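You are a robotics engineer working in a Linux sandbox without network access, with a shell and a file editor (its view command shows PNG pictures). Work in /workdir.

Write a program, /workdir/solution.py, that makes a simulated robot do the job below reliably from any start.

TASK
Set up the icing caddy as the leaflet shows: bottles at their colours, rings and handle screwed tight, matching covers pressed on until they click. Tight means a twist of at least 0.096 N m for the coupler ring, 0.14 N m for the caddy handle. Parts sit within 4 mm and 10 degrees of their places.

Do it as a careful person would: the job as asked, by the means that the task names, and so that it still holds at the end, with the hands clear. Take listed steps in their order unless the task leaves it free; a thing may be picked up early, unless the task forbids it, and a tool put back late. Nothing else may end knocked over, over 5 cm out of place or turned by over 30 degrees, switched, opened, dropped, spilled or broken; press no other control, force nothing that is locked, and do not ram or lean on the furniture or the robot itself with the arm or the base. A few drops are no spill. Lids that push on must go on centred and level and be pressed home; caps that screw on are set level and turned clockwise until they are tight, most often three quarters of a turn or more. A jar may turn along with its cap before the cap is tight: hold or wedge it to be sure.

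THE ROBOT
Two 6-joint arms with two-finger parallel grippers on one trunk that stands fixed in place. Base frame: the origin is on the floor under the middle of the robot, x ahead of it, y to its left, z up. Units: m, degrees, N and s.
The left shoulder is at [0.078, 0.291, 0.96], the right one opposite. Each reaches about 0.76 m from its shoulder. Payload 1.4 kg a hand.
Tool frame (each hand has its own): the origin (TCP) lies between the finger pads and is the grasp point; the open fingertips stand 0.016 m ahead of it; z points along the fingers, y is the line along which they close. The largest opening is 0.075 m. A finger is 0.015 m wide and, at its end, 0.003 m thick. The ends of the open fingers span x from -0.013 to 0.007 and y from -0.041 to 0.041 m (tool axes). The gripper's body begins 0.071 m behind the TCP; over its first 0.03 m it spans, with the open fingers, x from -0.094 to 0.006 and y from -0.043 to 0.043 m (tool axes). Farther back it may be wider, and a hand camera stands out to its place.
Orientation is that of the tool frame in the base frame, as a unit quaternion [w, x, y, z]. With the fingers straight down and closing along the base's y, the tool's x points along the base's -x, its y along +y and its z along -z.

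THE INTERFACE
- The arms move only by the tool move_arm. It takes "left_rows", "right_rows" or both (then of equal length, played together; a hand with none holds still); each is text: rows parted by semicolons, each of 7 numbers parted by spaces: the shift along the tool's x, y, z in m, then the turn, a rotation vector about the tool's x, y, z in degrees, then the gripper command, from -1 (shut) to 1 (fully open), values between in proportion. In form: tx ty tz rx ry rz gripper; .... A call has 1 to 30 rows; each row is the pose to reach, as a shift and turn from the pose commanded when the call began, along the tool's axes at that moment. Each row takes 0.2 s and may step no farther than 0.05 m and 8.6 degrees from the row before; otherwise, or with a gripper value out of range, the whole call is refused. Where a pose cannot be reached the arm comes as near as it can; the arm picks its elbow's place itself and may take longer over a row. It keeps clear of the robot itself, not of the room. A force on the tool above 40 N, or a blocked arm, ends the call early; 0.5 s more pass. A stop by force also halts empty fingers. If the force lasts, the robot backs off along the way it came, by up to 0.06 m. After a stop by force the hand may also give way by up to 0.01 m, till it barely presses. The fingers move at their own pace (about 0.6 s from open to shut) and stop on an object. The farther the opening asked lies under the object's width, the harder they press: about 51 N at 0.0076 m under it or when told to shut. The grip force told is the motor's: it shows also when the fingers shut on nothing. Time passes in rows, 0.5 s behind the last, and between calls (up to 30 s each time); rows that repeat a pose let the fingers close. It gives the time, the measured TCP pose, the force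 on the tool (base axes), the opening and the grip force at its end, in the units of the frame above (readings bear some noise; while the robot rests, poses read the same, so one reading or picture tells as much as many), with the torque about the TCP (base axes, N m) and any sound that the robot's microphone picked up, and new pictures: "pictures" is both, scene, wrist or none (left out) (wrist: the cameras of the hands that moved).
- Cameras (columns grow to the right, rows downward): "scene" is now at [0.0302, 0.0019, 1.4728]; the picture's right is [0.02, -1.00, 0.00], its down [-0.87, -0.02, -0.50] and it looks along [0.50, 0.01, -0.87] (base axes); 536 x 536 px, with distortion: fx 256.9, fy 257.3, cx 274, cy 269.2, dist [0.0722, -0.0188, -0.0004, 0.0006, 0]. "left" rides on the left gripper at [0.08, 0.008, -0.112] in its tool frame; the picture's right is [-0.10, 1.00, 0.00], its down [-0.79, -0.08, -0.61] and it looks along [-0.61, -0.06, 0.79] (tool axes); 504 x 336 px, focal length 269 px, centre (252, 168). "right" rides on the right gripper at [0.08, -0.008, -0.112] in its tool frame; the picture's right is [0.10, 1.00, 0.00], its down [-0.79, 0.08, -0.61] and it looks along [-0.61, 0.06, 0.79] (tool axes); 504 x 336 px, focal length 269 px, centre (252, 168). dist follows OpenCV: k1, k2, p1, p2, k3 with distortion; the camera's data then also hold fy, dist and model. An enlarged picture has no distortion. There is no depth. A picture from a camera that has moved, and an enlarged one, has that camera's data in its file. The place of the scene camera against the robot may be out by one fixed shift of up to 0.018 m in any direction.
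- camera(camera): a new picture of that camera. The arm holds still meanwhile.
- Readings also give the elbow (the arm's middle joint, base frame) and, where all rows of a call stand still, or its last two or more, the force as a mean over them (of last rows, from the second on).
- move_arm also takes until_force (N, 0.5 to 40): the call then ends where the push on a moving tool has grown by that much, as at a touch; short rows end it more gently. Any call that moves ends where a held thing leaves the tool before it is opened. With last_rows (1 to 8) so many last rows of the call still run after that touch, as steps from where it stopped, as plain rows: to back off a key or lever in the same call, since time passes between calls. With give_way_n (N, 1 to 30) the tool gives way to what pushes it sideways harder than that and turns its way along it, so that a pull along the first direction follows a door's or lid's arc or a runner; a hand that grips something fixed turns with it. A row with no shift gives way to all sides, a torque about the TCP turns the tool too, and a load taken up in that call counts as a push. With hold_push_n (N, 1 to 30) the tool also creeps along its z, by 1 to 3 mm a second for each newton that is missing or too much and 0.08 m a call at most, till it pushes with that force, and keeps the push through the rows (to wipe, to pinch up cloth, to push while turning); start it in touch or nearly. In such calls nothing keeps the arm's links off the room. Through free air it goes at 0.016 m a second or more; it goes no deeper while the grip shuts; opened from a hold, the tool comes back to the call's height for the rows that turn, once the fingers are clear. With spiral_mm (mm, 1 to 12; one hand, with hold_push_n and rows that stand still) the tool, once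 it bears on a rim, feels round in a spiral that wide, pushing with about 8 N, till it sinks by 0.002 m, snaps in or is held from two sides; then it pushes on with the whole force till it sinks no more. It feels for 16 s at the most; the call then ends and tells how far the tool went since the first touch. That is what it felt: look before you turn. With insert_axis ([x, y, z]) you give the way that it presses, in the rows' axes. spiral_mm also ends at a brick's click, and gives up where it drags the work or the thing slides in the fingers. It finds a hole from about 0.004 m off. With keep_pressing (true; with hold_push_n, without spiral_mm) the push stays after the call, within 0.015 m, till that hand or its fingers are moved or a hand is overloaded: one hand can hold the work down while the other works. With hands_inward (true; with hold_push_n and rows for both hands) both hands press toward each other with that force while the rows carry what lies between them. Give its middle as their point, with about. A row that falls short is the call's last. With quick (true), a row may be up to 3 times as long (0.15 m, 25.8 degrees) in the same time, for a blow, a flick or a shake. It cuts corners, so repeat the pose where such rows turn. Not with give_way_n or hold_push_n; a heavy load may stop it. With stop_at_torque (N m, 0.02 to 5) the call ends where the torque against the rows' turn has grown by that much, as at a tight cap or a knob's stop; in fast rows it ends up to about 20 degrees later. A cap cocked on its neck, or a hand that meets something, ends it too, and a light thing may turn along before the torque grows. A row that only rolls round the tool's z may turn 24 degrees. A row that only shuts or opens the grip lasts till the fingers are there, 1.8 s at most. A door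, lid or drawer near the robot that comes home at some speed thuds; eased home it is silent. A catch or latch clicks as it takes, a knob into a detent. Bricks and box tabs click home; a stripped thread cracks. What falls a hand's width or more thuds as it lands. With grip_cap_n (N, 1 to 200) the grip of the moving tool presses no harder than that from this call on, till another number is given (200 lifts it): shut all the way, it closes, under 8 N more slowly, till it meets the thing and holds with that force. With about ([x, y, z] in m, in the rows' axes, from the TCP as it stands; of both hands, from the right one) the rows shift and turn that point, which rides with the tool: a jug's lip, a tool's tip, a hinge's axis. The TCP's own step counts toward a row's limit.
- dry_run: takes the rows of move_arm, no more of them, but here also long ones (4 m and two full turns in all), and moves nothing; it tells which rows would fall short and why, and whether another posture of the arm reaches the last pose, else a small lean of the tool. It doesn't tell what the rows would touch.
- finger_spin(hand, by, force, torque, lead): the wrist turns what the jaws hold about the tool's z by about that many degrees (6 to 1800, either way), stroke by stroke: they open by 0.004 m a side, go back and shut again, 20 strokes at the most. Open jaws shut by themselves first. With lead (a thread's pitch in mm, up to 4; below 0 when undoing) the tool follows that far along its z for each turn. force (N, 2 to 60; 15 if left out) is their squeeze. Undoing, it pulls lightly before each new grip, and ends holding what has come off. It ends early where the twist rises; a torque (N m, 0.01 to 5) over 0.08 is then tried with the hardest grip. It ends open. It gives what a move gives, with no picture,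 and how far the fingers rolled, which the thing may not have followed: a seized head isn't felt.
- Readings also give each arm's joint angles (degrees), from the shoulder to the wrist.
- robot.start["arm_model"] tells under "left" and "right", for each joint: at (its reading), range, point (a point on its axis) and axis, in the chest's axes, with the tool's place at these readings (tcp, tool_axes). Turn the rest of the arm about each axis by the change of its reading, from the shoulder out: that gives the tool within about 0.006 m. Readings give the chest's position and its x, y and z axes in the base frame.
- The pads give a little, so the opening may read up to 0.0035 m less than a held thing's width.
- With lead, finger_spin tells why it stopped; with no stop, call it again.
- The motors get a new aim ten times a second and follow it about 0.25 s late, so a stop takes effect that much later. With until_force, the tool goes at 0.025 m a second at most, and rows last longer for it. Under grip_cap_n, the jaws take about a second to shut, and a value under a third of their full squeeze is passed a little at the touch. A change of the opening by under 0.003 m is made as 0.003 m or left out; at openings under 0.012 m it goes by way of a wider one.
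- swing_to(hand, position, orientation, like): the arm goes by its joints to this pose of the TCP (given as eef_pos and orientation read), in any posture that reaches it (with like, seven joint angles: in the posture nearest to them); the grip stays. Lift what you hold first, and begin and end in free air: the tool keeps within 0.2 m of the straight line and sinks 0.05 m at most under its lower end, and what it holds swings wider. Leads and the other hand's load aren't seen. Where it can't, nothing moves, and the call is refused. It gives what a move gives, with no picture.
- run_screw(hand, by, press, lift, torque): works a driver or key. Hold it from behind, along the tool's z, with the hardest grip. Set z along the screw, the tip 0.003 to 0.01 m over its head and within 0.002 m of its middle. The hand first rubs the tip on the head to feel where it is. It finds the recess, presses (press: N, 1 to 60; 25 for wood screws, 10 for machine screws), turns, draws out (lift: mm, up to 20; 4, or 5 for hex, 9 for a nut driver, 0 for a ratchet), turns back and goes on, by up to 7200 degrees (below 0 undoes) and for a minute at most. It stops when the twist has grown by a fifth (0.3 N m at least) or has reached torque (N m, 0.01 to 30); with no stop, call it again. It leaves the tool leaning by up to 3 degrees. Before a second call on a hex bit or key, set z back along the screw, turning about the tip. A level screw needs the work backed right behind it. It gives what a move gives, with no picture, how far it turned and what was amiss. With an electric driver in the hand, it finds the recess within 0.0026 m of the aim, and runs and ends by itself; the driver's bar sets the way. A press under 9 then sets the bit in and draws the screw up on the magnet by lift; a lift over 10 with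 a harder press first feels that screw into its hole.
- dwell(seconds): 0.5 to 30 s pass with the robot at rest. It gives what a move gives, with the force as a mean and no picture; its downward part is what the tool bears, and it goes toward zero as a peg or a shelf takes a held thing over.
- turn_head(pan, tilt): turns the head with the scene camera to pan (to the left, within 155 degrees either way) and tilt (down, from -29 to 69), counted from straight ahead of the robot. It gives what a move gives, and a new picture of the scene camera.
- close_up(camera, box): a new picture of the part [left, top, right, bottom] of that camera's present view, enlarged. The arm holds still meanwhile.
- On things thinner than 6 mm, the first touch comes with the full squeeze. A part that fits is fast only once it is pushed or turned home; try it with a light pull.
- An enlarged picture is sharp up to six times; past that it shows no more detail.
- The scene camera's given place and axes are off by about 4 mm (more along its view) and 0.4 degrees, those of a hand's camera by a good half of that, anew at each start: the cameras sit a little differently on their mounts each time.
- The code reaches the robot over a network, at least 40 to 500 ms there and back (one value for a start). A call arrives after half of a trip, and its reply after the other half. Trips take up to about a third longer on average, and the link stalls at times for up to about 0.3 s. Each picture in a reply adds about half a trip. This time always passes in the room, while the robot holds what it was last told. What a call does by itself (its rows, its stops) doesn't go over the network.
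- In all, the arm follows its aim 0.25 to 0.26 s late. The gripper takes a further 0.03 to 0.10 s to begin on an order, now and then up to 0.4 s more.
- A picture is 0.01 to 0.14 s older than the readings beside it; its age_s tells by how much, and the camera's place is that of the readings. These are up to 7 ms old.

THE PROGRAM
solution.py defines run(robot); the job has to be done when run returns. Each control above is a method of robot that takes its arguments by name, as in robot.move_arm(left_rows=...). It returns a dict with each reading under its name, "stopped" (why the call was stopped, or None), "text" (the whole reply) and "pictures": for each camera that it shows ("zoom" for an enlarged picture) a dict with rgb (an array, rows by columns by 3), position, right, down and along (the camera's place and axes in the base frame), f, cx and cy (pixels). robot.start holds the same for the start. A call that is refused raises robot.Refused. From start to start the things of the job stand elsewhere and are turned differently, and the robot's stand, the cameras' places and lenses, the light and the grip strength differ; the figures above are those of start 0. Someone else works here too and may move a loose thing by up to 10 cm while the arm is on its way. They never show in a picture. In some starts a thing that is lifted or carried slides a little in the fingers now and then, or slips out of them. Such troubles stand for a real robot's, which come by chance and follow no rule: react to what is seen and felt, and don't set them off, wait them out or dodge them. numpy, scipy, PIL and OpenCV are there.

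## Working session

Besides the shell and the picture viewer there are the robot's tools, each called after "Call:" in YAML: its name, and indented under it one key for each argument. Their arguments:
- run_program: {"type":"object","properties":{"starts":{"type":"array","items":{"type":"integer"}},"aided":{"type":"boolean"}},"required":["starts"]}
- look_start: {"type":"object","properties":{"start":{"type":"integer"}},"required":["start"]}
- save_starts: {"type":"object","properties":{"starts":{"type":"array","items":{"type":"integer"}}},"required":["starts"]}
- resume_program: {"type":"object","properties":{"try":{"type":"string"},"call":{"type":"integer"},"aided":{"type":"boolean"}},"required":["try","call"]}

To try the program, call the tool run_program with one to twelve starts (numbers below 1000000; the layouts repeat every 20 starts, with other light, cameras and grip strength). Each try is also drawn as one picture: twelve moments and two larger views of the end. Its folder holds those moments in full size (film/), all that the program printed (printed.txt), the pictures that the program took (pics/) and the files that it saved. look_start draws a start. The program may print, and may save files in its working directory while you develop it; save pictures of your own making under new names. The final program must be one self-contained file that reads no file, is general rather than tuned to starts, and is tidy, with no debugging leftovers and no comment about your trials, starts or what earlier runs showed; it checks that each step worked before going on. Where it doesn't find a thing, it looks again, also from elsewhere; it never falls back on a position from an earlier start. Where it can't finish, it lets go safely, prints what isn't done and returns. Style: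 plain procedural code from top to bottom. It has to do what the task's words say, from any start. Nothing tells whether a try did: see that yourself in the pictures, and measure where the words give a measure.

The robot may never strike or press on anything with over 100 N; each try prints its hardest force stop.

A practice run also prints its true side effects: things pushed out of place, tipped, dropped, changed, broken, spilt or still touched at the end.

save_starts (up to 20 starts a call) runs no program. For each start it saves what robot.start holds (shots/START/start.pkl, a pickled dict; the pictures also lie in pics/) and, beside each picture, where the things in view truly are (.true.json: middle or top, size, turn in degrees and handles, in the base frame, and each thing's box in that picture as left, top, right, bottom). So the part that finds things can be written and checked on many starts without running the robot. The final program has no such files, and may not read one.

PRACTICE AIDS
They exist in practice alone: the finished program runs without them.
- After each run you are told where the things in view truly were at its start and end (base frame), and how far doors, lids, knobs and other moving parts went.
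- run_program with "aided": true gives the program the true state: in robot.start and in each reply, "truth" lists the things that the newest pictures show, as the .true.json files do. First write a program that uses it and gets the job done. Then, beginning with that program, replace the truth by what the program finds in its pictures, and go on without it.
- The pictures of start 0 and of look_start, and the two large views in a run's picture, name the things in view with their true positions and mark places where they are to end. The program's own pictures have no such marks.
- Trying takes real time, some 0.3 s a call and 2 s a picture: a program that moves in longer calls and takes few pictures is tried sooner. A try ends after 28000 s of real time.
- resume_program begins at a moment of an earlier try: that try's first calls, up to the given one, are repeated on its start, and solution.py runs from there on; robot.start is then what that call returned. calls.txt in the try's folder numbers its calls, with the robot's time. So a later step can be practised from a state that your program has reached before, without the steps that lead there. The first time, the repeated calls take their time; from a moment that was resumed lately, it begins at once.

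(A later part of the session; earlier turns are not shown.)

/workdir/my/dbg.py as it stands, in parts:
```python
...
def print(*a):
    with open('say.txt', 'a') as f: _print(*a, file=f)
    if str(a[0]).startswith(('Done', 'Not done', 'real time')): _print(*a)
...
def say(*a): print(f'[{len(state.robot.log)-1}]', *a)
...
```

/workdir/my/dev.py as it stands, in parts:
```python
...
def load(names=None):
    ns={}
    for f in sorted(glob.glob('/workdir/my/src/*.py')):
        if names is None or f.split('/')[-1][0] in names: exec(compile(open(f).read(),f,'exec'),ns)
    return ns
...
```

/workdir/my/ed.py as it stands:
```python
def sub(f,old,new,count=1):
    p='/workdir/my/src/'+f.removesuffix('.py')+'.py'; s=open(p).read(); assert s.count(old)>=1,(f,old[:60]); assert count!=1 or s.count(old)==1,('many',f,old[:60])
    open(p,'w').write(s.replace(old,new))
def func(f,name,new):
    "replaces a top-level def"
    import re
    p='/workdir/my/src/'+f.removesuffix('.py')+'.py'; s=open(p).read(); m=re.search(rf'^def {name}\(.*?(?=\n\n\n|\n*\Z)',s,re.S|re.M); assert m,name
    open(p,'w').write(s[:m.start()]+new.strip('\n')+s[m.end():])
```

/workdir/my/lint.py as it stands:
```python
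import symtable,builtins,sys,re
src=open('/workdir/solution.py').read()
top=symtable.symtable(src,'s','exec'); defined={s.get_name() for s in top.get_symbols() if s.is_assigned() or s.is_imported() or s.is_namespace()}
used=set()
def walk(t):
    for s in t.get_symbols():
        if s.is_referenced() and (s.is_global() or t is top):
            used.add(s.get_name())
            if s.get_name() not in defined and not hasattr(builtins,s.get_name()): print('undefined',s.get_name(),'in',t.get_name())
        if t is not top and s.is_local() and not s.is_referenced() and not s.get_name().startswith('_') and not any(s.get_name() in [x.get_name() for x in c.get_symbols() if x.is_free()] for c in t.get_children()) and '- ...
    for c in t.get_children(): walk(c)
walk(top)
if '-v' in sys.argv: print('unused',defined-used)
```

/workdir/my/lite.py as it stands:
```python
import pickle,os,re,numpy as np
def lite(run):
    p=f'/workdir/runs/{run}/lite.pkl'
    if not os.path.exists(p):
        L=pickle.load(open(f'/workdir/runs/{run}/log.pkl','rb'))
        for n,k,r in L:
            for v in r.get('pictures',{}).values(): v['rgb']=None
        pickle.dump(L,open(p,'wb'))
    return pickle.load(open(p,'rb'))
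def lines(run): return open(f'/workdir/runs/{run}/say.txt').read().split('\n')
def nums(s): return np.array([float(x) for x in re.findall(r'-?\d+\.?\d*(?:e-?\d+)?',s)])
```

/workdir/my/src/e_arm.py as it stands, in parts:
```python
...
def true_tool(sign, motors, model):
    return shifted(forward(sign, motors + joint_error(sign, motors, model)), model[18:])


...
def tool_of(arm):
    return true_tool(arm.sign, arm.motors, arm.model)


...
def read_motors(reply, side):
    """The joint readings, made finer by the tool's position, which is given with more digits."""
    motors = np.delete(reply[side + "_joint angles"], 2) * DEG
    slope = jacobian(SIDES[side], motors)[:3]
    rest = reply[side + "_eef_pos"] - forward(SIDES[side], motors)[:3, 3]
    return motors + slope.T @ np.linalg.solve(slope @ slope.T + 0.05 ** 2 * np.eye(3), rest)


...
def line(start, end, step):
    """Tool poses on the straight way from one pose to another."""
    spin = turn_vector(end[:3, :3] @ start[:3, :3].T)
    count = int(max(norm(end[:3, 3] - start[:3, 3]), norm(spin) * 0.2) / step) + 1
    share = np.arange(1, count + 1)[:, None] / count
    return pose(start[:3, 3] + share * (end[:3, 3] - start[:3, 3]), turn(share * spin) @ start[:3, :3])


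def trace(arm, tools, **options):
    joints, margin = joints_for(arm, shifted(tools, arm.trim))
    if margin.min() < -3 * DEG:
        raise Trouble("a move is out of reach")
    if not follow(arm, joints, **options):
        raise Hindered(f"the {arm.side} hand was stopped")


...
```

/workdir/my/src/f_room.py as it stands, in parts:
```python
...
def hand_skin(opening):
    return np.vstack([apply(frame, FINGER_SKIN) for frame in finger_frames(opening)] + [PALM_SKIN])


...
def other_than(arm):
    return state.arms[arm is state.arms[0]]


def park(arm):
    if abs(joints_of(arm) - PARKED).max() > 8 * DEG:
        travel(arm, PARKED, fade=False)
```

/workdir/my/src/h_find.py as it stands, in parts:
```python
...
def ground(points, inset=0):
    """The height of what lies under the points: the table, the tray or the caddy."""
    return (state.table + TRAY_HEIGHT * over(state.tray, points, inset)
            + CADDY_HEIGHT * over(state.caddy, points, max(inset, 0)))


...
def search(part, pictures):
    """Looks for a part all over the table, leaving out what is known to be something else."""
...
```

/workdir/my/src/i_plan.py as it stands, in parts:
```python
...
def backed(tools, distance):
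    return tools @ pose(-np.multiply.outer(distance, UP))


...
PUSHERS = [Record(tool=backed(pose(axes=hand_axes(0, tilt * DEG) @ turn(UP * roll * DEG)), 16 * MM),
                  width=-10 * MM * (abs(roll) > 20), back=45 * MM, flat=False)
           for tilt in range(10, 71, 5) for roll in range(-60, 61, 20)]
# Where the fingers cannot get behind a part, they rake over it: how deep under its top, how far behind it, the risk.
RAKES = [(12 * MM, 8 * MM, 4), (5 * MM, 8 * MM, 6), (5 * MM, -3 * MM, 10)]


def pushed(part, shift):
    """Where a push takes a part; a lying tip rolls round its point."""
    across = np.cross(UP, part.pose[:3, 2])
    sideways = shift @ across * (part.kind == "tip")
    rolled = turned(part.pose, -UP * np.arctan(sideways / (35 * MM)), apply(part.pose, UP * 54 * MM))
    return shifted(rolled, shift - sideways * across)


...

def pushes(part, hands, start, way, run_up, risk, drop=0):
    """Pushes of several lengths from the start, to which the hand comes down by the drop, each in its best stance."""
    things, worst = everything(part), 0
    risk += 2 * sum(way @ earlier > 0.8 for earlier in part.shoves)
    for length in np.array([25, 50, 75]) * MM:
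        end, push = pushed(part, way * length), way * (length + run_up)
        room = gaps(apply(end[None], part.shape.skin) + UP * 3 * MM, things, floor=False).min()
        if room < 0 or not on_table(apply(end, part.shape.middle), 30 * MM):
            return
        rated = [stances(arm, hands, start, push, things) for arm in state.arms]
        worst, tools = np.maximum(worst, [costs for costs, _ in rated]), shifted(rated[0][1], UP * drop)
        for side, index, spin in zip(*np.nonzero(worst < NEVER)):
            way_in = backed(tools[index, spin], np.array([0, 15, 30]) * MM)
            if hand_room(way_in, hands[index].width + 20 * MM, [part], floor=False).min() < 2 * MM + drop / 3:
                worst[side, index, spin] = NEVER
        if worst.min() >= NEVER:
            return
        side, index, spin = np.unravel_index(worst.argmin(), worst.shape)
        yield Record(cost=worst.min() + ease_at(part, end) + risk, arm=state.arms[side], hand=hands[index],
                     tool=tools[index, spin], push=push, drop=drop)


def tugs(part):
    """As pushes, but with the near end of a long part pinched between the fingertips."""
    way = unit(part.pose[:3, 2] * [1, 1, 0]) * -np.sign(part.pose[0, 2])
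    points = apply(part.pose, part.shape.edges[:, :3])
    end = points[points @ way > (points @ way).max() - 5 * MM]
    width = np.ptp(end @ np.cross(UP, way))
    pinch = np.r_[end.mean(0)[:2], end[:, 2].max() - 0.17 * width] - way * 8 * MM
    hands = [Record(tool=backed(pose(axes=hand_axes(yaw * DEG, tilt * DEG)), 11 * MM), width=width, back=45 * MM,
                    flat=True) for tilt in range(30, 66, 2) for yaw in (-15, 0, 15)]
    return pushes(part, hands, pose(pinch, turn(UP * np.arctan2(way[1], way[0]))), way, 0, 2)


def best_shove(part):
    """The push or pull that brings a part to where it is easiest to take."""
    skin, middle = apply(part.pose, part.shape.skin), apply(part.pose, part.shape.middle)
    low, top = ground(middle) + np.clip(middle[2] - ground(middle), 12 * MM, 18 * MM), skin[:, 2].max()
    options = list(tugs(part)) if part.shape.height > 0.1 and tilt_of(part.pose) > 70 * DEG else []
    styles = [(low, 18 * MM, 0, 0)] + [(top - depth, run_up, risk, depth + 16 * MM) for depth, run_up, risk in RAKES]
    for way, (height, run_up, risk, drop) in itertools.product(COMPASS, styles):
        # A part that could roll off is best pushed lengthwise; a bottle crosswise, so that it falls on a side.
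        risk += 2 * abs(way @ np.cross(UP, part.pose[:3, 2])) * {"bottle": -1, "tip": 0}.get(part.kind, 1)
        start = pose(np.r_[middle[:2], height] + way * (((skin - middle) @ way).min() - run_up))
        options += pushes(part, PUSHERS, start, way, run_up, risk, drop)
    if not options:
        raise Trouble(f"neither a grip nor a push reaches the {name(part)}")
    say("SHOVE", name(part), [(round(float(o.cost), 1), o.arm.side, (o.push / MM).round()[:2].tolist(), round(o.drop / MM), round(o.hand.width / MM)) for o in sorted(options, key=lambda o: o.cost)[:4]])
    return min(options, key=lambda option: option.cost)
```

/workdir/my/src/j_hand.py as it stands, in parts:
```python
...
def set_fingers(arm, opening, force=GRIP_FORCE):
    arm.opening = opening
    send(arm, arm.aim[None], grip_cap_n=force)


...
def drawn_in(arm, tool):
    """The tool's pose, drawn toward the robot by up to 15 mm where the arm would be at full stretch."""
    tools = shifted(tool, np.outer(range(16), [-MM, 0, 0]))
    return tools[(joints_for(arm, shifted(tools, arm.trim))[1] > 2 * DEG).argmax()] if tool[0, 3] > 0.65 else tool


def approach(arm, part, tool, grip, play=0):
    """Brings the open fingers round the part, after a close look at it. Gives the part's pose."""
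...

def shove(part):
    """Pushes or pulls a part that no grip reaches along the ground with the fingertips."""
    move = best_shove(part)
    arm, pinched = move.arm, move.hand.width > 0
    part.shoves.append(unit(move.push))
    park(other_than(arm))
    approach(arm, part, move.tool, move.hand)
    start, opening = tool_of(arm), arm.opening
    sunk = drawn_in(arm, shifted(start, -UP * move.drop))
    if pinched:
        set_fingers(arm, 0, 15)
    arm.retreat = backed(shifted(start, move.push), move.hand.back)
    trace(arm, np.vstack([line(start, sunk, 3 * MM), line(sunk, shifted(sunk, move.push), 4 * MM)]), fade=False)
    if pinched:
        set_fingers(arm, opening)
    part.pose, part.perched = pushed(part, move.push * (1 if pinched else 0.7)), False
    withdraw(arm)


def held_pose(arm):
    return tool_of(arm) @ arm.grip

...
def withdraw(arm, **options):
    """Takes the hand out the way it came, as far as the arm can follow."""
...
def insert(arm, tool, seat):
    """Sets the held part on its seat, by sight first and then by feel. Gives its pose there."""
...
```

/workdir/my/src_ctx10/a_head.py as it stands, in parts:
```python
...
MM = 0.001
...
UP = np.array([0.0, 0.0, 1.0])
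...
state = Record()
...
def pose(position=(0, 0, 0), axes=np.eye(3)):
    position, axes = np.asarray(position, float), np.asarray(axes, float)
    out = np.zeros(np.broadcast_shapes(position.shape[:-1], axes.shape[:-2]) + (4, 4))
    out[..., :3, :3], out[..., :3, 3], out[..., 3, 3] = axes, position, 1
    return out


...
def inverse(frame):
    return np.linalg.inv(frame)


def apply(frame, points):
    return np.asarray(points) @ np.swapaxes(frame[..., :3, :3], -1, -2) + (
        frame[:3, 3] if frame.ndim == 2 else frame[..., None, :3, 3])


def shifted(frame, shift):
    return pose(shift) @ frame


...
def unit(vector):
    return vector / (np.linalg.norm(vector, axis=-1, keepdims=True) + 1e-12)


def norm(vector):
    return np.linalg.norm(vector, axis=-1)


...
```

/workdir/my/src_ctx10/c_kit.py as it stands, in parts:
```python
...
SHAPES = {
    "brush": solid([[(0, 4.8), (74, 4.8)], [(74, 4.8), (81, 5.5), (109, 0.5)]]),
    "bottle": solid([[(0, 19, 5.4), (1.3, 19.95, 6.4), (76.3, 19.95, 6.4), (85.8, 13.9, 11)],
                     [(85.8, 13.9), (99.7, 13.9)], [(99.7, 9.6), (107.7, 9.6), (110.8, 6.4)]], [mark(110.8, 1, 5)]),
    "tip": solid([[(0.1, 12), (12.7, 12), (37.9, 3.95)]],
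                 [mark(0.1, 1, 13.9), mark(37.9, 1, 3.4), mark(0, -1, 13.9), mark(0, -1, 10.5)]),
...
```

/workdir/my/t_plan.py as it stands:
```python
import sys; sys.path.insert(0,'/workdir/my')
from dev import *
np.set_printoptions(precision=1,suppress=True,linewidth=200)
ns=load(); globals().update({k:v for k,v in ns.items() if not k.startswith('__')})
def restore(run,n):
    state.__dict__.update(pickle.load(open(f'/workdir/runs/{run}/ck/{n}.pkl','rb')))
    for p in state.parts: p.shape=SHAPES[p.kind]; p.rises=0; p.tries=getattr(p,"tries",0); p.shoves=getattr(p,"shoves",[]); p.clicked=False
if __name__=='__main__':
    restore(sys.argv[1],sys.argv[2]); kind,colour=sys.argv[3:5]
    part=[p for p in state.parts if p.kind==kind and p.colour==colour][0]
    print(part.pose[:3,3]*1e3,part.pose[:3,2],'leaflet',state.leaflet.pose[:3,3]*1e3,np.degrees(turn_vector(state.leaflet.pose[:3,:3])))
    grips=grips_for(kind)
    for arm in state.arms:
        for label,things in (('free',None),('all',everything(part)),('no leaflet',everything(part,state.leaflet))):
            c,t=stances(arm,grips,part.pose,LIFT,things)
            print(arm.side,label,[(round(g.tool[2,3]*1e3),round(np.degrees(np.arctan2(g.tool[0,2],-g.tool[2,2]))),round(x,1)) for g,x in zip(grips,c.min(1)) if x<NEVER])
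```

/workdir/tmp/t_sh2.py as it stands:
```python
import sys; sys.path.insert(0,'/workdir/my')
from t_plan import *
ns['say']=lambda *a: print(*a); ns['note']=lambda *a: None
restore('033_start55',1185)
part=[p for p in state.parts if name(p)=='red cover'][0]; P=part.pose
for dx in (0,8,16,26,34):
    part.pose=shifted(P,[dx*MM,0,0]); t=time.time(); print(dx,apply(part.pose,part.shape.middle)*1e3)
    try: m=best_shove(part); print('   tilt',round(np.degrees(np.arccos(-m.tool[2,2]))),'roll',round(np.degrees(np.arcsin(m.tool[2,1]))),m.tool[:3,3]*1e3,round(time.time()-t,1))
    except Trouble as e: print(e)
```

```bash
cd /workdir && for s in 75 95 115 135 155 175; do echo == $s; grep -E "AT|SHOVE|part red|Setback|PLAN|reach " runs/035_start$s/say.txt | sed -E 's/SHOVE red cover \[(\([^)]*\)).*/SHOVE \1/' | cut -c1-120 | head -$([ $s = 75 ] && echo 14 || echo 13); done
```

```text
== 75
[82]    AT [ 784. -282.  777.] [([0.78, -0.277, 0.77], 167.0, 90)]
[82] SHOVE (24.9, 'right', [-83.0, 0.0], 21, -10)
[86]   part red cover 0.79 104 [-2.18 -4.76 -7.18] [ 0.16 -0.04  0.13]
[89]   reach 2 [-0.13 -0.25  0.04] 0.27
[107]    AT [ 795. -281.  777.] [([0.791, -0.276, 0.77], 167.0, 90)]
[107] SHOVE (36.0, 'right', [0.0, 43.0], 0, -10)
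[111]   part red cover 0.81 71 [-2.09 -5.47 -7.07] [-0.36  0.09  0.09]
[114]   reach 2 [ 0.49  1.36 -0.29] 0.35
[131]    AT [ 795. -251.  777.] [([0.791, -0.254, 0.769], 154.0, 89)]
[131] SHOVE (53.9, 'right', [17.0, 29.0], 21, -10)
[135]   part red cover 0.44 88 [-3.96 -8.07 -5.19] [ 1.34 -0.3   2.07]
[137]   reach 1 [-0.17  0.54 -0.05] 0.12
[155]    AT [ 831. -281.  778.] [([0.827, -0.276, 0.77], -35.0, 90)]
Setback: neither a grip nor a push reaches the red cover.
== 95
[85]    AT [ 792. -281.  775.] [([0.78, -0.277, 0.77], 167.0, 90)]
[85] SHOVE (26.0, 'right', [-83.0, 0.0], 21, -10)
[89]   part red cover 0.77 102 [-2.29 -1.36 -5.94] [ 0.14 -0.03  0.23]
[92]   reach 2 [1.52 1.32 1.06] 0.18
[110]    AT [ 763. -270.  775.] [([0.75, -0.266, 0.77], -14.0, 90)]
[110] SHOVE (19.7, 'right', [-83.0, 0.0], 28, -10)
[114]   part red cover 0.79 100 [-1.56 -3.21 -5.51] [ 0.15 -0.04 -0.16]
[117]   reach 2 [ 2.53 -1.21  2.96] 0.24
[135]    AT [ 738. -265.  775.] [([0.726, -0.261, 0.77], 165.0, 90)]
[135] SHOVE (17.8, 'right', [-83.0, 0.0], 28, -10)
[139]   part red cover 0.8 103 [-1.   -3.46 -5.16] [ 1.2  -0.31  1.36]
[140]   reach 0 [ 0.27 -0.13 -0.75] 0.21
[158]    AT [ 661. -267.  775.] [([0.649, -0.263, 0.769], -179.0, 90)]
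== 115
[83]    AT [ 784. -276.  770.] [([0.78, -0.277, 0.77], 167.0, 90)]
[83] SHOVE (25.2, 'right', [-83.0, 0.0], 21, -10)
[87]   part red cover 0.72 104 [-1.79 -2.68 -5.12] [-0.23  0.06  0.27]
[90]   reach 2 [ 0.31 -0.05  0.55] 0.29
[108]    AT [ 777. -269.  770.] [([0.773, -0.27, 0.77], -12.0, 90)]
[108] SHOVE (23.1, 'right', [-83.0, 0.0], 28, -10)
[112]   part red cover 0.75 99 [-1.74 -2.72 -4.83] [-0.06  0.02  0.71]
[115]   reach 2 [1.78 1.09 1.95] 0.11
[133]    AT [ 733. -258.  770.] [([0.729, -0.259, 0.77], 169.0, 90)]
[133] SHOVE (17.6, 'right', [-83.0, 0.0], 28, -10)
[137]   part red cover 0.77 104 [-0.7  -3.35 -4.43] [-0.7   0.14  0.11]
[139]   reach 1 [-0.27 -0.33  0.69] 0.17
[157]    AT [ 658. -258.  770.] [([0.655, -0.26, 0.77], 178.0, 90)]
== 135
[82]    AT [ 785. -288.  776.] [([0.78, -0.277, 0.77], 167.0, 90)]
[82] SHOVE (22.4, 'right', [-83.0, 0.0], 28, -10)
[86]   part red cover 0.75 103 [ 0.85 -3.07 -6.4 ] [ 0.24 -0.05  0.56]
[87]   reach 0 [ 1.23 -0.11  0.45] 0.24
[106]    AT [ 744. -277.  776.] [([0.738, -0.266, 0.77], -11.0, 90)]
[106] SHOVE (16.3, 'right', [-83.0, 0.0], 28, -10)
[110]   part red cover 0.75 103 [ 1.27 -2.06 -6.25] [ 0.7  -0.13  1.13]
[113]   reach 2 [-1.18  0.07 -0.19] 0.44
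[131]    AT [ 674. -280.  775.] [([0.668, -0.269, 0.77], 2.0, 90)]
[131] PLAN red cover right -90 9.8 2 [ 3. 65. 54. 25. 91.  1.] [ 16.  28. 120.  40.  92. -13.]
[135]   part red cover 0.77 69 [ 0.26 -1.15 -5.08] [0.16 0.   0.73]
[136]   reach 0 [0.34 0.04 0.08] 0.11
== 155
[85]    AT [ 786. -277.  775.] [([0.78, -0.277, 0.77], 167.0, 90)]
[85] SHOVE (25.2, 'right', [-83.0, 0.0], 21, -10)
[89]   part red cover 0.74 101 [-2.74 -1.72 -9.75] [-0.02  0.01  0.37]
[92]   reach 2 [-1.01 -0.44  1.53] 0.42
[110]    AT [ 753. -268.  775.] [([0.747, -0.267, 0.77], -14.0, 90)]
[110] SHOVE (18.1, 'right', [-83.0, 0.0], 28, -10)
[114]   part red cover 0.74 99 [-2.15 -2.73 -8.33] [-0.16  0.04  0.3 ]
[117]   reach 2 [-0.78 -0.09 -0.29] 0.05
[135]    AT [ 713. -250.  775.] [([0.707, -0.251, 0.77], 175.0, 90)]
[135] SHOVE (16.7, 'right', [-83.0, 0.0], 28, -10)
[139]   part red cover 0.77 102 [-1.56 -1.63 -7.31] [-0.64  0.05 -0.41]
[141]   reach 1 [-0.03  0.21  0.7 ] 0.38
[159]    AT [ 640. -258.  775.] [([0.635, -0.258, 0.769], 180.0, 89)]
== 175
[86]    AT [ 785. -270.  766.] [([0.78, -0.277, 0.77], 167.0, 90)]
[86] SHOVE (32.0, 'right', [-83.0, 0.0], 21, -10)
[90]   part red cover 0.79 106 [-2.2  -2.56 -6.69] [-0.08  0.02  0.17]
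[91]   reach 0 [-0.87  0.36 -0.95] 0.36
[110]    AT [ 745. -258.  766.] [([0.74, -0.265, 0.77], -12.0, 90)]
[110] SHOVE (16.4, 'right', [-83.0, 0.0], 28, -10)
[114]   part red cover 0.79 106 [-1.66 -2.77 -6.22] [ 0.67 -0.14  0.19]
[117]   reach 2 [-1.37  1.17 -0.93] 0.3
[136]    AT [ 672. -261.  766.] [([0.667, -0.267, 0.77], 179.0, 90)]
[136] PLAN red cover right -90 9.9 2 [ 4. 66. 51. 26. 94.  4.] [ 25.  35. 118.  46. 103. -32.]
[140]   part red cover 0.8 70 [-1.62 -1.57 -4.27] [0.18 0.   0.66]
[141]   reach 0 [-0.56 -0.7   0.  ] 0.1
```

```bash
cd /workdir && cat > tmp/t_rk2.py <<'E'
import sys,re; sys.path.insert(0,'/workdir/my')
from t_plan import *
from lite import lite
for s in (75,95,115,135,155,175):
    run=f'035_start{s}'; L=lite(run); txt=open(f'/workdir/runs/{run}/say.txt').read()
    for b in txt.split('=== CHECKPOINT ')[1:3]:
        if 'SHOVE' not in b: continue
        restore(run,b.split()[0]); arm=state.arms[1]
        i=int(re.search(r'\[(\d+)\]   part',b)[1]); j=int(re.search(r'\[(\d+)\]   reach',b)[1])
        F=pickle.load(open(f'/workdir/runs/{run}/dbg/{i:04d}_part.pkl','rb'))[2][0]; mid=apply(F,SHAPES['cover'].middle); out=[]
        for k in range(j,j+4):
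            r=L[k][2]
            if 'right_eef_pos' not in r: continue
            T=true_tool(arm.sign,read_motors(r,'right'),arm.model); tip=apply(T,[0,0,0.016])
            sk=apply(T,hand_skin(0.01)); 
            t=[t['centre'][0] for t in r.get('truth') or [] if t['name']=='red tip cover']
            out.append(f"{((tip-mid)*1e3).round().astype(int)} F{r['right_contact_force'][2]:.0f}")
            if k==j: o=f"tilt {np.degrees(np.arccos(-T[2,2])):.0f} roll {np.degrees(np.arcsin(T[2,1])):.0f}"
        print(s,o,*out)
E
python3 tmp/t_rk2.py
```

```text
75 tilt 70 roll -54 [27  0 31] F0 [-1  0 22] F-1 [-57   1   6] F-2 [-92 -21  47] F1
75 tilt 60 roll 48 [  1 -39   0] F0 [ 0 -1 -3] F-0 [-37   4  25] F0 [-283 -126  370] F1
95 tilt 70 roll -54 [29  1 32] F0 [ 0  1 21] F0 [-56   3  10] F-2 [-92 -21  48] F1
95 tilt 60 roll -34 [30 -1 34] F0 [10  0 19] F0 [-55  -1   6] F-0 [-87 -21  59] F0
115 tilt 70 roll -54 [28  0 32] F-0 [-2  0 21] F1 [-58   0   9] F1 [-92 -21  49] F1
115 tilt 65 roll -52 [29  1 33] F-0 [10  1 18] F-1 [-47   4  21] F1 [-90 -21  53] F-0
135 tilt 65 roll -52 [29  0 32] F0 [ 9  0 17] F-1 [-51   1  18] F-0 [-91 -21  50] F0
135 tilt 55 roll -31 [26  0 31] F0 [ 8  1 15] F-0 [-48   1  16] F0 [-88 -18  58] F0
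155 tilt 70 roll -54 [26  0 33] F-1 [-3 -2 22] F-2 [-61   0   8] F-4 [-92 -21  50] F-0
155 tilt 55 roll -45 [27  0 31] F-2 [10 -1 15] F-1 [-44  -2  21] F0 [-88 -20  55] F0
175 tilt 70 roll -54 [27  0 30] F-1 [ 0  0 22] F-0 [-52   2  22] F1 [-93 -22  47] F0
175 tilt 55 roll -31 [26  1 31] F-0 [ 8  2 14] F0 [-47   0  16] F0 [-89 -17  58] F-1
```

```bash
cd /workdir && sed -n 1,16p runs/034_start43/say.txt | cut -c1-110; python3 - <<'E'
import sys; sys.path.insert(0,'/workdir/my')
from lite import *
np.set_printoptions(precision=1,suppress=True)
L=lite('034_start43')
for i in list(range(15,24))+list(range(33,46))+list(range(70,78)):
    n,k,r=L[i]
    if 'left_eef_pos' in r: print(i,n,len(k.get('left_rows','').split(';')),np.array(r['left_eef_pos'])*1e3,r['left_contact_force'],r['left_joint angles'],round(r['left_gripper_width']*1e3,1))
E
```

```text
[3]   caddy 0.78 455 [-0.    0.01 -0.  ] 0.0
[14] search yellow bottle 0.6 (array([0.75, 0.25, 0.78]), np.float64(89.0))
[14] SHOVE yellow bottle [(9.4, 'left', [-75.0, -0.0], 0, 41), (13.5, 'left', [-50.0, -0.0], 0, 41), (17.7, 'l
[18]   part yellow bottle 0.66 161 [-6.91  1.94 -1.32] [3.58 1.8  1.86]
Setback: something is in the way of the left hand.
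[25]   caddy 0.78 455 [-0.  0. -0.] -0.0
[31] SHOVE yellow bottle [(11.5, 'left', [-75.0, -0.0], 0, 41), (15.5, 'left', [-50.0, -0.0], 0, 41), (19.7, '
[35]   part yellow bottle 0.65 164 [-7.    0.86 -0.71] [3.48 1.65 1.72]
[38]   reach 2 [-0.76  0.32  0.46] 0.19
[46]   caddy 0.78 455 [ 0.  0. -0.] -0.0
[48] check yellow bottle 0.25 0.79
[58] search yellow bottle 0.67 (array([0.67, 0.25, 0.78]), np.float64(89.0))
[58] PLAN yellow bottle left 140 12.1 2 [ 6. 64. 63.  1. 98. 10.] [ 66.  78.  35.  18.  72. -16.]
[62]   part yellow bottle 0.67 138 [-6.53  1.67 -0.54] [2.2  2.34 0.52]
[64]   reach 1 [-0.73  0.52 -1.12] 0.3
[65]   width 39.4 41.0
15 move_arm 1 [ 319.7  399.3 1188.1] [0.5, -1.6, -0.7] [-19.9, -15.1, 0.0, 75.9, 73.3, 90.9, -2.7] 60.9
16 move_arm 17 [661.8 318.9 952.3] [-4.5, 1.3, -0.8] [1.9, 43.5, 0.0, 62.5, 25.7, 105.4, 7.6] 60.9
17 move_arm 19 [703.7 238.9 806.7] [-4.2, 1.6, -0.2] [10.0, 64.5, 0.0, 58.4, 7.8, 110.9, 11.2] 60.9
19 move_arm 20 [738.9 247.3 793.9] [-2.9, 0.6, 0.2] [9.5, 81.8, 0.0, 26.9, 22.0, 114.0, 9.7] 60.9
20 move_arm 15 [733.8 248.1 784.5] [1.5, -0.6, -0.9] [9.6, 81.6, 0.0, 28.8, 21.6, 114.0, 9.7] 60.9
21 move_arm 14 [733.3 248.4 777.7] [4.6, -0.9, -0.2] [9.6, 82.4, 0.0, 28.4, 21.3, 114.0, 9.7] 60.9
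22 move_arm 22 [699.3 236.  811.1] [0.2, 0.1, -0.1] [11.5, 65.0, 0.0, 56.0, 11.2, 115.5, 10.7] 60.9
23 move_arm 17 [ 467.1  404.4 1140.7] [2.7, 0.4, 1.2] [-11.6, 6.7, 0.0, 70.1, 56.4, 97.2, 0.6] 60.9
33 move_arm 17 [663.1 320.5 959.6] [-2.0, 0.2, 0.2] [1.7, 43.0, 0.0, 62.1, 25.7, 105.2, 7.5] 60.9
34 move_arm 19 [705.3 238.7 808.3] [-0.4, -0.3, -0.5] [9.9, 64.5, 0.0, 58.3, 7.5, 110.8, 11.4] 60.9
36 move_arm 20 [734.7 247.2 783.6] [-0.3, 0.3, -0.6] [9.6, 82.3, 0.0, 27.6, 21.9, 114.1, 9.8] 60.9
37 move_arm 14 [737.7 246.7 789.3] [0.5, -0.5, 0.4] [9.6, 84.4, 0.0, 22.0, 25.1, 114.0, 9.7] 60.9
38 move_arm 14 [735.2 247.2 788.5] [5.7, 0.0, -1.3] [9.7, 81.7, 0.0, 27.8, 22.0, 114.2, 9.6] 60.9
39 move_arm 1 [736.3 246.8 789.2] [-2.4, -0.1, 0.6] [9.7, 81.2, 0.0, 29.1, 20.7, 114.1, 9.7] 43.8
40 move_arm 17 [672.2 248.1 782.2] [0.0, -0.2, -1.0] [10.7, 61.0, 0.0, 70.7, 1.3, 114.6, 10.3] 42.4
41 move_arm 5 [656.6 248.2 782.3] [4.2, -0.5, -1.4] [11.0, 57.6, 0.0, 77.8, -2.5, 115.0, 10.5] 42.3
42 move_arm 1 [656.6 248.3 782.2] [2.1, -0.4, -1.6] [11.0, 57.6, 0.0, 77.8, -2.5, 114.9, 10.4] 61.3
43 move_arm 21 [624.1 235.5 813.4] [-1.4, 0.8, -0.4] [13.4, 48.0, 0.0, 88.8, -3.7, 117.1, 12.1] 61.3
44 move_arm 17 [ 454.4  394.3 1138.9] [0.3, -0.8, -1.0] [-10.2, 1.0, 0.0, 78.1, 52.0, 98.3, 1.2] 61.3
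45 move_arm 6 [ 320.9  399.4 1195.2] [1.4, -0.4, 0.4] [-20.0, -15.1, 0.0, 74.7, 73.1, 90.7, -3.1] 61.3
71 move_arm 18 [ 289.9 -319.8  780.4] [-2.4, 6.2, -1.3] [66.6, 77.4, 0.0, 34.7, 24.5, 73.1, -19.2] 39.4
72 move_arm 14 [ 289.8 -321.1  779.6] [0.5, 0.9, -1.3] [66.6, 77.6, 0.0, 34.6, 24.0, 72.9, -19.2] 39.4
73 move_arm 14 [ 290.5 -320.6  778.3] [2.4, -3.7, 0.1] [66.6, 76.8, 0.0, 36.8, 22.2, 72.8, -19.1] 39.4
74 move_arm 18 [ 289.9 -321.7  777.7] [-0.8, 2.7, 0.2] [66.6, 76.1, 0.0, 38.8, 20.1, 72.6, -19.1] 39.4
75 move_arm 1 [ 290.3 -321.4  777.2] [0.8, -2.3, 0.4] [66.5, 76.1, 0.0, 38.9, 20.1, 72.6, -19.1] 44.4
76 dwell 1 [ 290.3 -321.3  777.2] [-0.1, -1.8, -0.2] [66.5, 76.1, 0.0, 38.9, 20.1, 72.6, -19.1] 44.4
77 move_arm 1 [ 289.9 -321.4  777.2] [-0.8, 2.0, 1.5] [66.6, 76.1, 0.0, 38.9, 20.1, 72.6, -19.1] 60.4
```

```bash
cd /workdir && cat > tmp/e5.py <<'E'
import sys; sys.path.insert(0,'/workdir/my')
from ed import *
sub('i_plan','''RAKES = [(12 * MM, 8 * MM, 4), (5 * MM, 8 * MM, 6), (5 * MM, -3 * MM, 10)]
''','''RAKES = np.array([(12, 8, 4), (5, 20, 6), (5, 8, 6), (5, 0, 7), (5, -6, 9)]) * [MM, MM, 1]
STROKES = np.array([25, 50, 75]) * MM
''')
sub('i_plan','''def pushes(part, hands, start, way, run_up, risk, drop=0):
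    """Pushes of several lengths from the start, to which the hand comes down by the drop, each in its best stance."""
''','''def pushes(part, hands, start, way, lengths, risk, drop=0):
    """The best stance for each push, given by how far hand and part go. The hand sinks to the start by the drop."""
''')
sub('i_plan','''    for length in np.array([25, 50, 75]) * MM:
        end, push = pushed(part, way * length), way * (length + run_up)
''','''    for by_hand, by_part in lengths:
        push, end = way * by_hand, pushed(part, way * by_part)
''')
sub('i_plan','''push=push, drop=drop)''','''push=push, drop=drop, end=end)''')
sub('i_plan','''np.arctan2(way[1], way[0]))), way, 0, 2)''','''np.arctan2(way[1], way[0]))), way, zip(STROKES, STROKES), 2)''')
sub('i_plan','''        risk += 2 * abs(way @ np.cross(UP, part.pose[:3, 2])) * {"bottle": -1, "tip": 0}.get(part.kind, 1)
        start = pose(np.r_[middle[:2], height] + way * (((skin - middle) @ way).min() - run_up))
        options += pushes(part, PUSHERS, start, way, run_up, risk, drop)
''','''        rolling = abs(way @ np.cross(UP, part.pose[:3, 2])) * {"bottle": -1, "tip": 0}.get(part.kind, 1)
        behind = run_up - ((skin - middle) @ way).min()
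        lengths = zip(STROKES + run_up, STROKES)
        if drop and rolling > 0.5:
            # It rolls under the fingers at half their pace, and would shoot away if they ran off its top.
            over_top = min(behind, run_up + (top - ground(middle)) / 2 / rolling) - 2 * MM
            lengths = [(2 * over_top, over_top)] * int(over_top > 5 * MM)
        start = pose(np.r_[middle[:2], height] - way * behind)
        options += pushes(part, PUSHERS, start, way, lengths, risk + 2 * rolling, drop)
''')
func('j_hand','shove','''
def shove(part):
    """Pushes or pulls a part that no grip reaches along the ground with the fingertips."""
    move = best_shove(part)
    arm, pinched = move.arm, move.hand.width > 0
    part.shoves.append(unit(move.push))
    park(other_than(arm))
    approach(arm, part, move.tool, move.hand)
    start, opening = tool_of(arm), arm.opening
    sunk = drawn_in(arm, shifted(start, -UP * move.drop))
    push = move.push - 2 * unit(move.push) * max(unit(move.push) @ (sunk - move.aim)[:3, 3], 0) * bool(move.drop)
    if pinched:
        set_fingers(arm, 0, 15)
    corners = [start, sunk, shifted(sunk, push), shifted(sunk, push + UP * move.drop)]
    arm.retreat = backed(corners[-1], move.hand.back)
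    trace(arm, np.vstack([line(*ends, 3 * MM) for ends in itertools.pairwise(corners)]), fade=False)
    if pinched:
        set_fingers(arm, opening)
    part.pose, part.perched = move.end, False
    withdraw(arm)
''')
E
python3 --version
```

```text
Python 3.13.15
```

```bash
cd /workdir && python3 - <<'E'
s=open('tmp/e5.py').read()
s=s.replace('''            over_top = min(behind, run_up + (top - ground(middle)) / 2 / rolling) - 2 * MM
            lengths = [(2 * over_top, over_top)] * int(over_top > 5 * MM)
''','''            lengths = [(2 * behind - 4 * MM, behind - 2 * MM)] if rolling > 0.9 else []
''')
a=s.index("func('j_hand','shove'")
s=s[:a]+"""func('j_hand','shove','''
def shove(part):
    \"\"\"Pushes or pulls a part that no grip reaches along the ground with the fingertips.\"\"\"
    move = best_shove(part)
    arm, way, pinched = move.arm, unit(move.push), move.hand.width > 0
    part.shoves.append(way)
    park(other_than(arm))
    wanted = approach(arm, part, move.tool, move.hand) @ inverse(part.pose) @ move.tool
    start, opening = tool_of(arm), arm.opening
    sunk = drawn_in(arm, shifted(start, -UP * move.drop))
    end = shifted(sunk, way * max(norm(move.push) - 2 * max(way @ (sunk - wanted)[:3, 3], 0), 0))
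    corners = [start, sunk, end, shifted(end, UP * move.drop)]
    if pinched:
        set_fingers(arm, 0, 15)
    arm.retreat = backed(corners[-1], move.hand.back)
    trace(arm, np.vstack([line(*ends, 3 * MM) for ends in itertools.pairwise(corners)]), fade=False)
    if pinched:
        set_fingers(arm, opening)
    part.pose, part.perched = move.end, False
    withdraw(arm)
''')
"""
open('tmp/e5.py','w').write(s)
E
python3 tmp/e5.py && python3 my/lint.py; sed -i 's/for dx in (0,8,16,26,34)/for dx in (-60,-40,-20,0,8,16,26,34)/' tmp/t_sh2.py; python3 tmp/t_sh2.py | cut -c1-150
```

```text
-60 [ 694.  -278.5  774.9]
SHOVE red cover [(6.9, 'right', [-81.0, -47.0], 0, 0), (7.5, 'right', [-81.0, 46.0], 0, 0), (7.6, 'right', [-59.0, -34.0], 0, 0), (8.1, 'right', [-59.
   tilt 50 roll 0 [ 719.2 -260.3  785.2] 19.9
-40 [ 714.  -278.5  774.9]
SHOVE red cover [(12.3, 'right', [-42.0, -72.0], 28, 0), (13.6, 'right', [-42.0, -72.0], 21, 0), (14.2, 'right', [-29.0, -50.0], 28, 0), (14.4, 'right
   tilt 50 roll 0 [ 717.8 -254.5  816.8] 16.2
-20 [ 734.  -278.5  774.9]
SHOVE red cover [(17.7, 'right', [-42.0, -72.0], 21, 0), (17.9, 'right', [-38.0, -65.0], 21, 0), (19.5, 'right', [-48.0, -82.0], 21, -10), (19.6, 'rig
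   tilt 55 roll 0 [ 737.  -254.7  815.7] 10.7
0 [ 754.  -278.5  774.9]
SHOVE red cover [(23.3, 'right', [-48.0, -82.0], 21, -10), (25.6, 'right', [-35.0, -61.0], 21, -10), (26.0, 'right', [-75.0, 0.0], 21, -10), (26.7, 'r
   tilt 65 roll 52 [ 761.7 -244.7  813.3] 5.6
8 [ 762.  -278.5  774.9]
SHOVE red cover [(29.0, 'right', [-34.0, 59.0], 0, -10), (30.4, 'right', [-21.0, 37.0], 0, -10), (30.6, 'right', [0.0, 43.0], 0, -10), (31.9, 'right',
   tilt 60 roll 49 [ 768.8 -314.3  782.9] 3.8
16 [ 770.  -278.5  774.9]
SHOVE red cover [(31.9, 'right', [0.0, 43.0], 0, -10), (33.2, 'right', [0.0, 68.0], 0, -10), (33.9, 'right', [22.0, 37.0], 0, -10), (35.9, 'right', [0
   tilt 60 roll 49 [ 756.1 -319.1  782.9] 2.7
26 [ 780.  -278.5  774.9]
SHOVE red cover [(33.8, 'right', [0.0, 43.0], 0, -10), (35.7, 'right', [22.0, 37.0], 0, -10), (37.6, 'right', [0.0, 33.0], 28, -10), (38.0, 'right', [
   tilt 60 roll 49 [ 766.1 -319.1  782.9] 1.5
34 [ 788.  -278.5  774.9]
SHOVE red cover [(35.4, 'right', [0.0, 43.0], 0, -10), (37.8, 'right', [22.0, 37.0], 0, -10), (39.1, 'right', [0.0, 33.0], 28, -10), (39.9, 'right', [
   tilt 65 roll 52 [ 773.5 -319.1  781.7] 1.0
```

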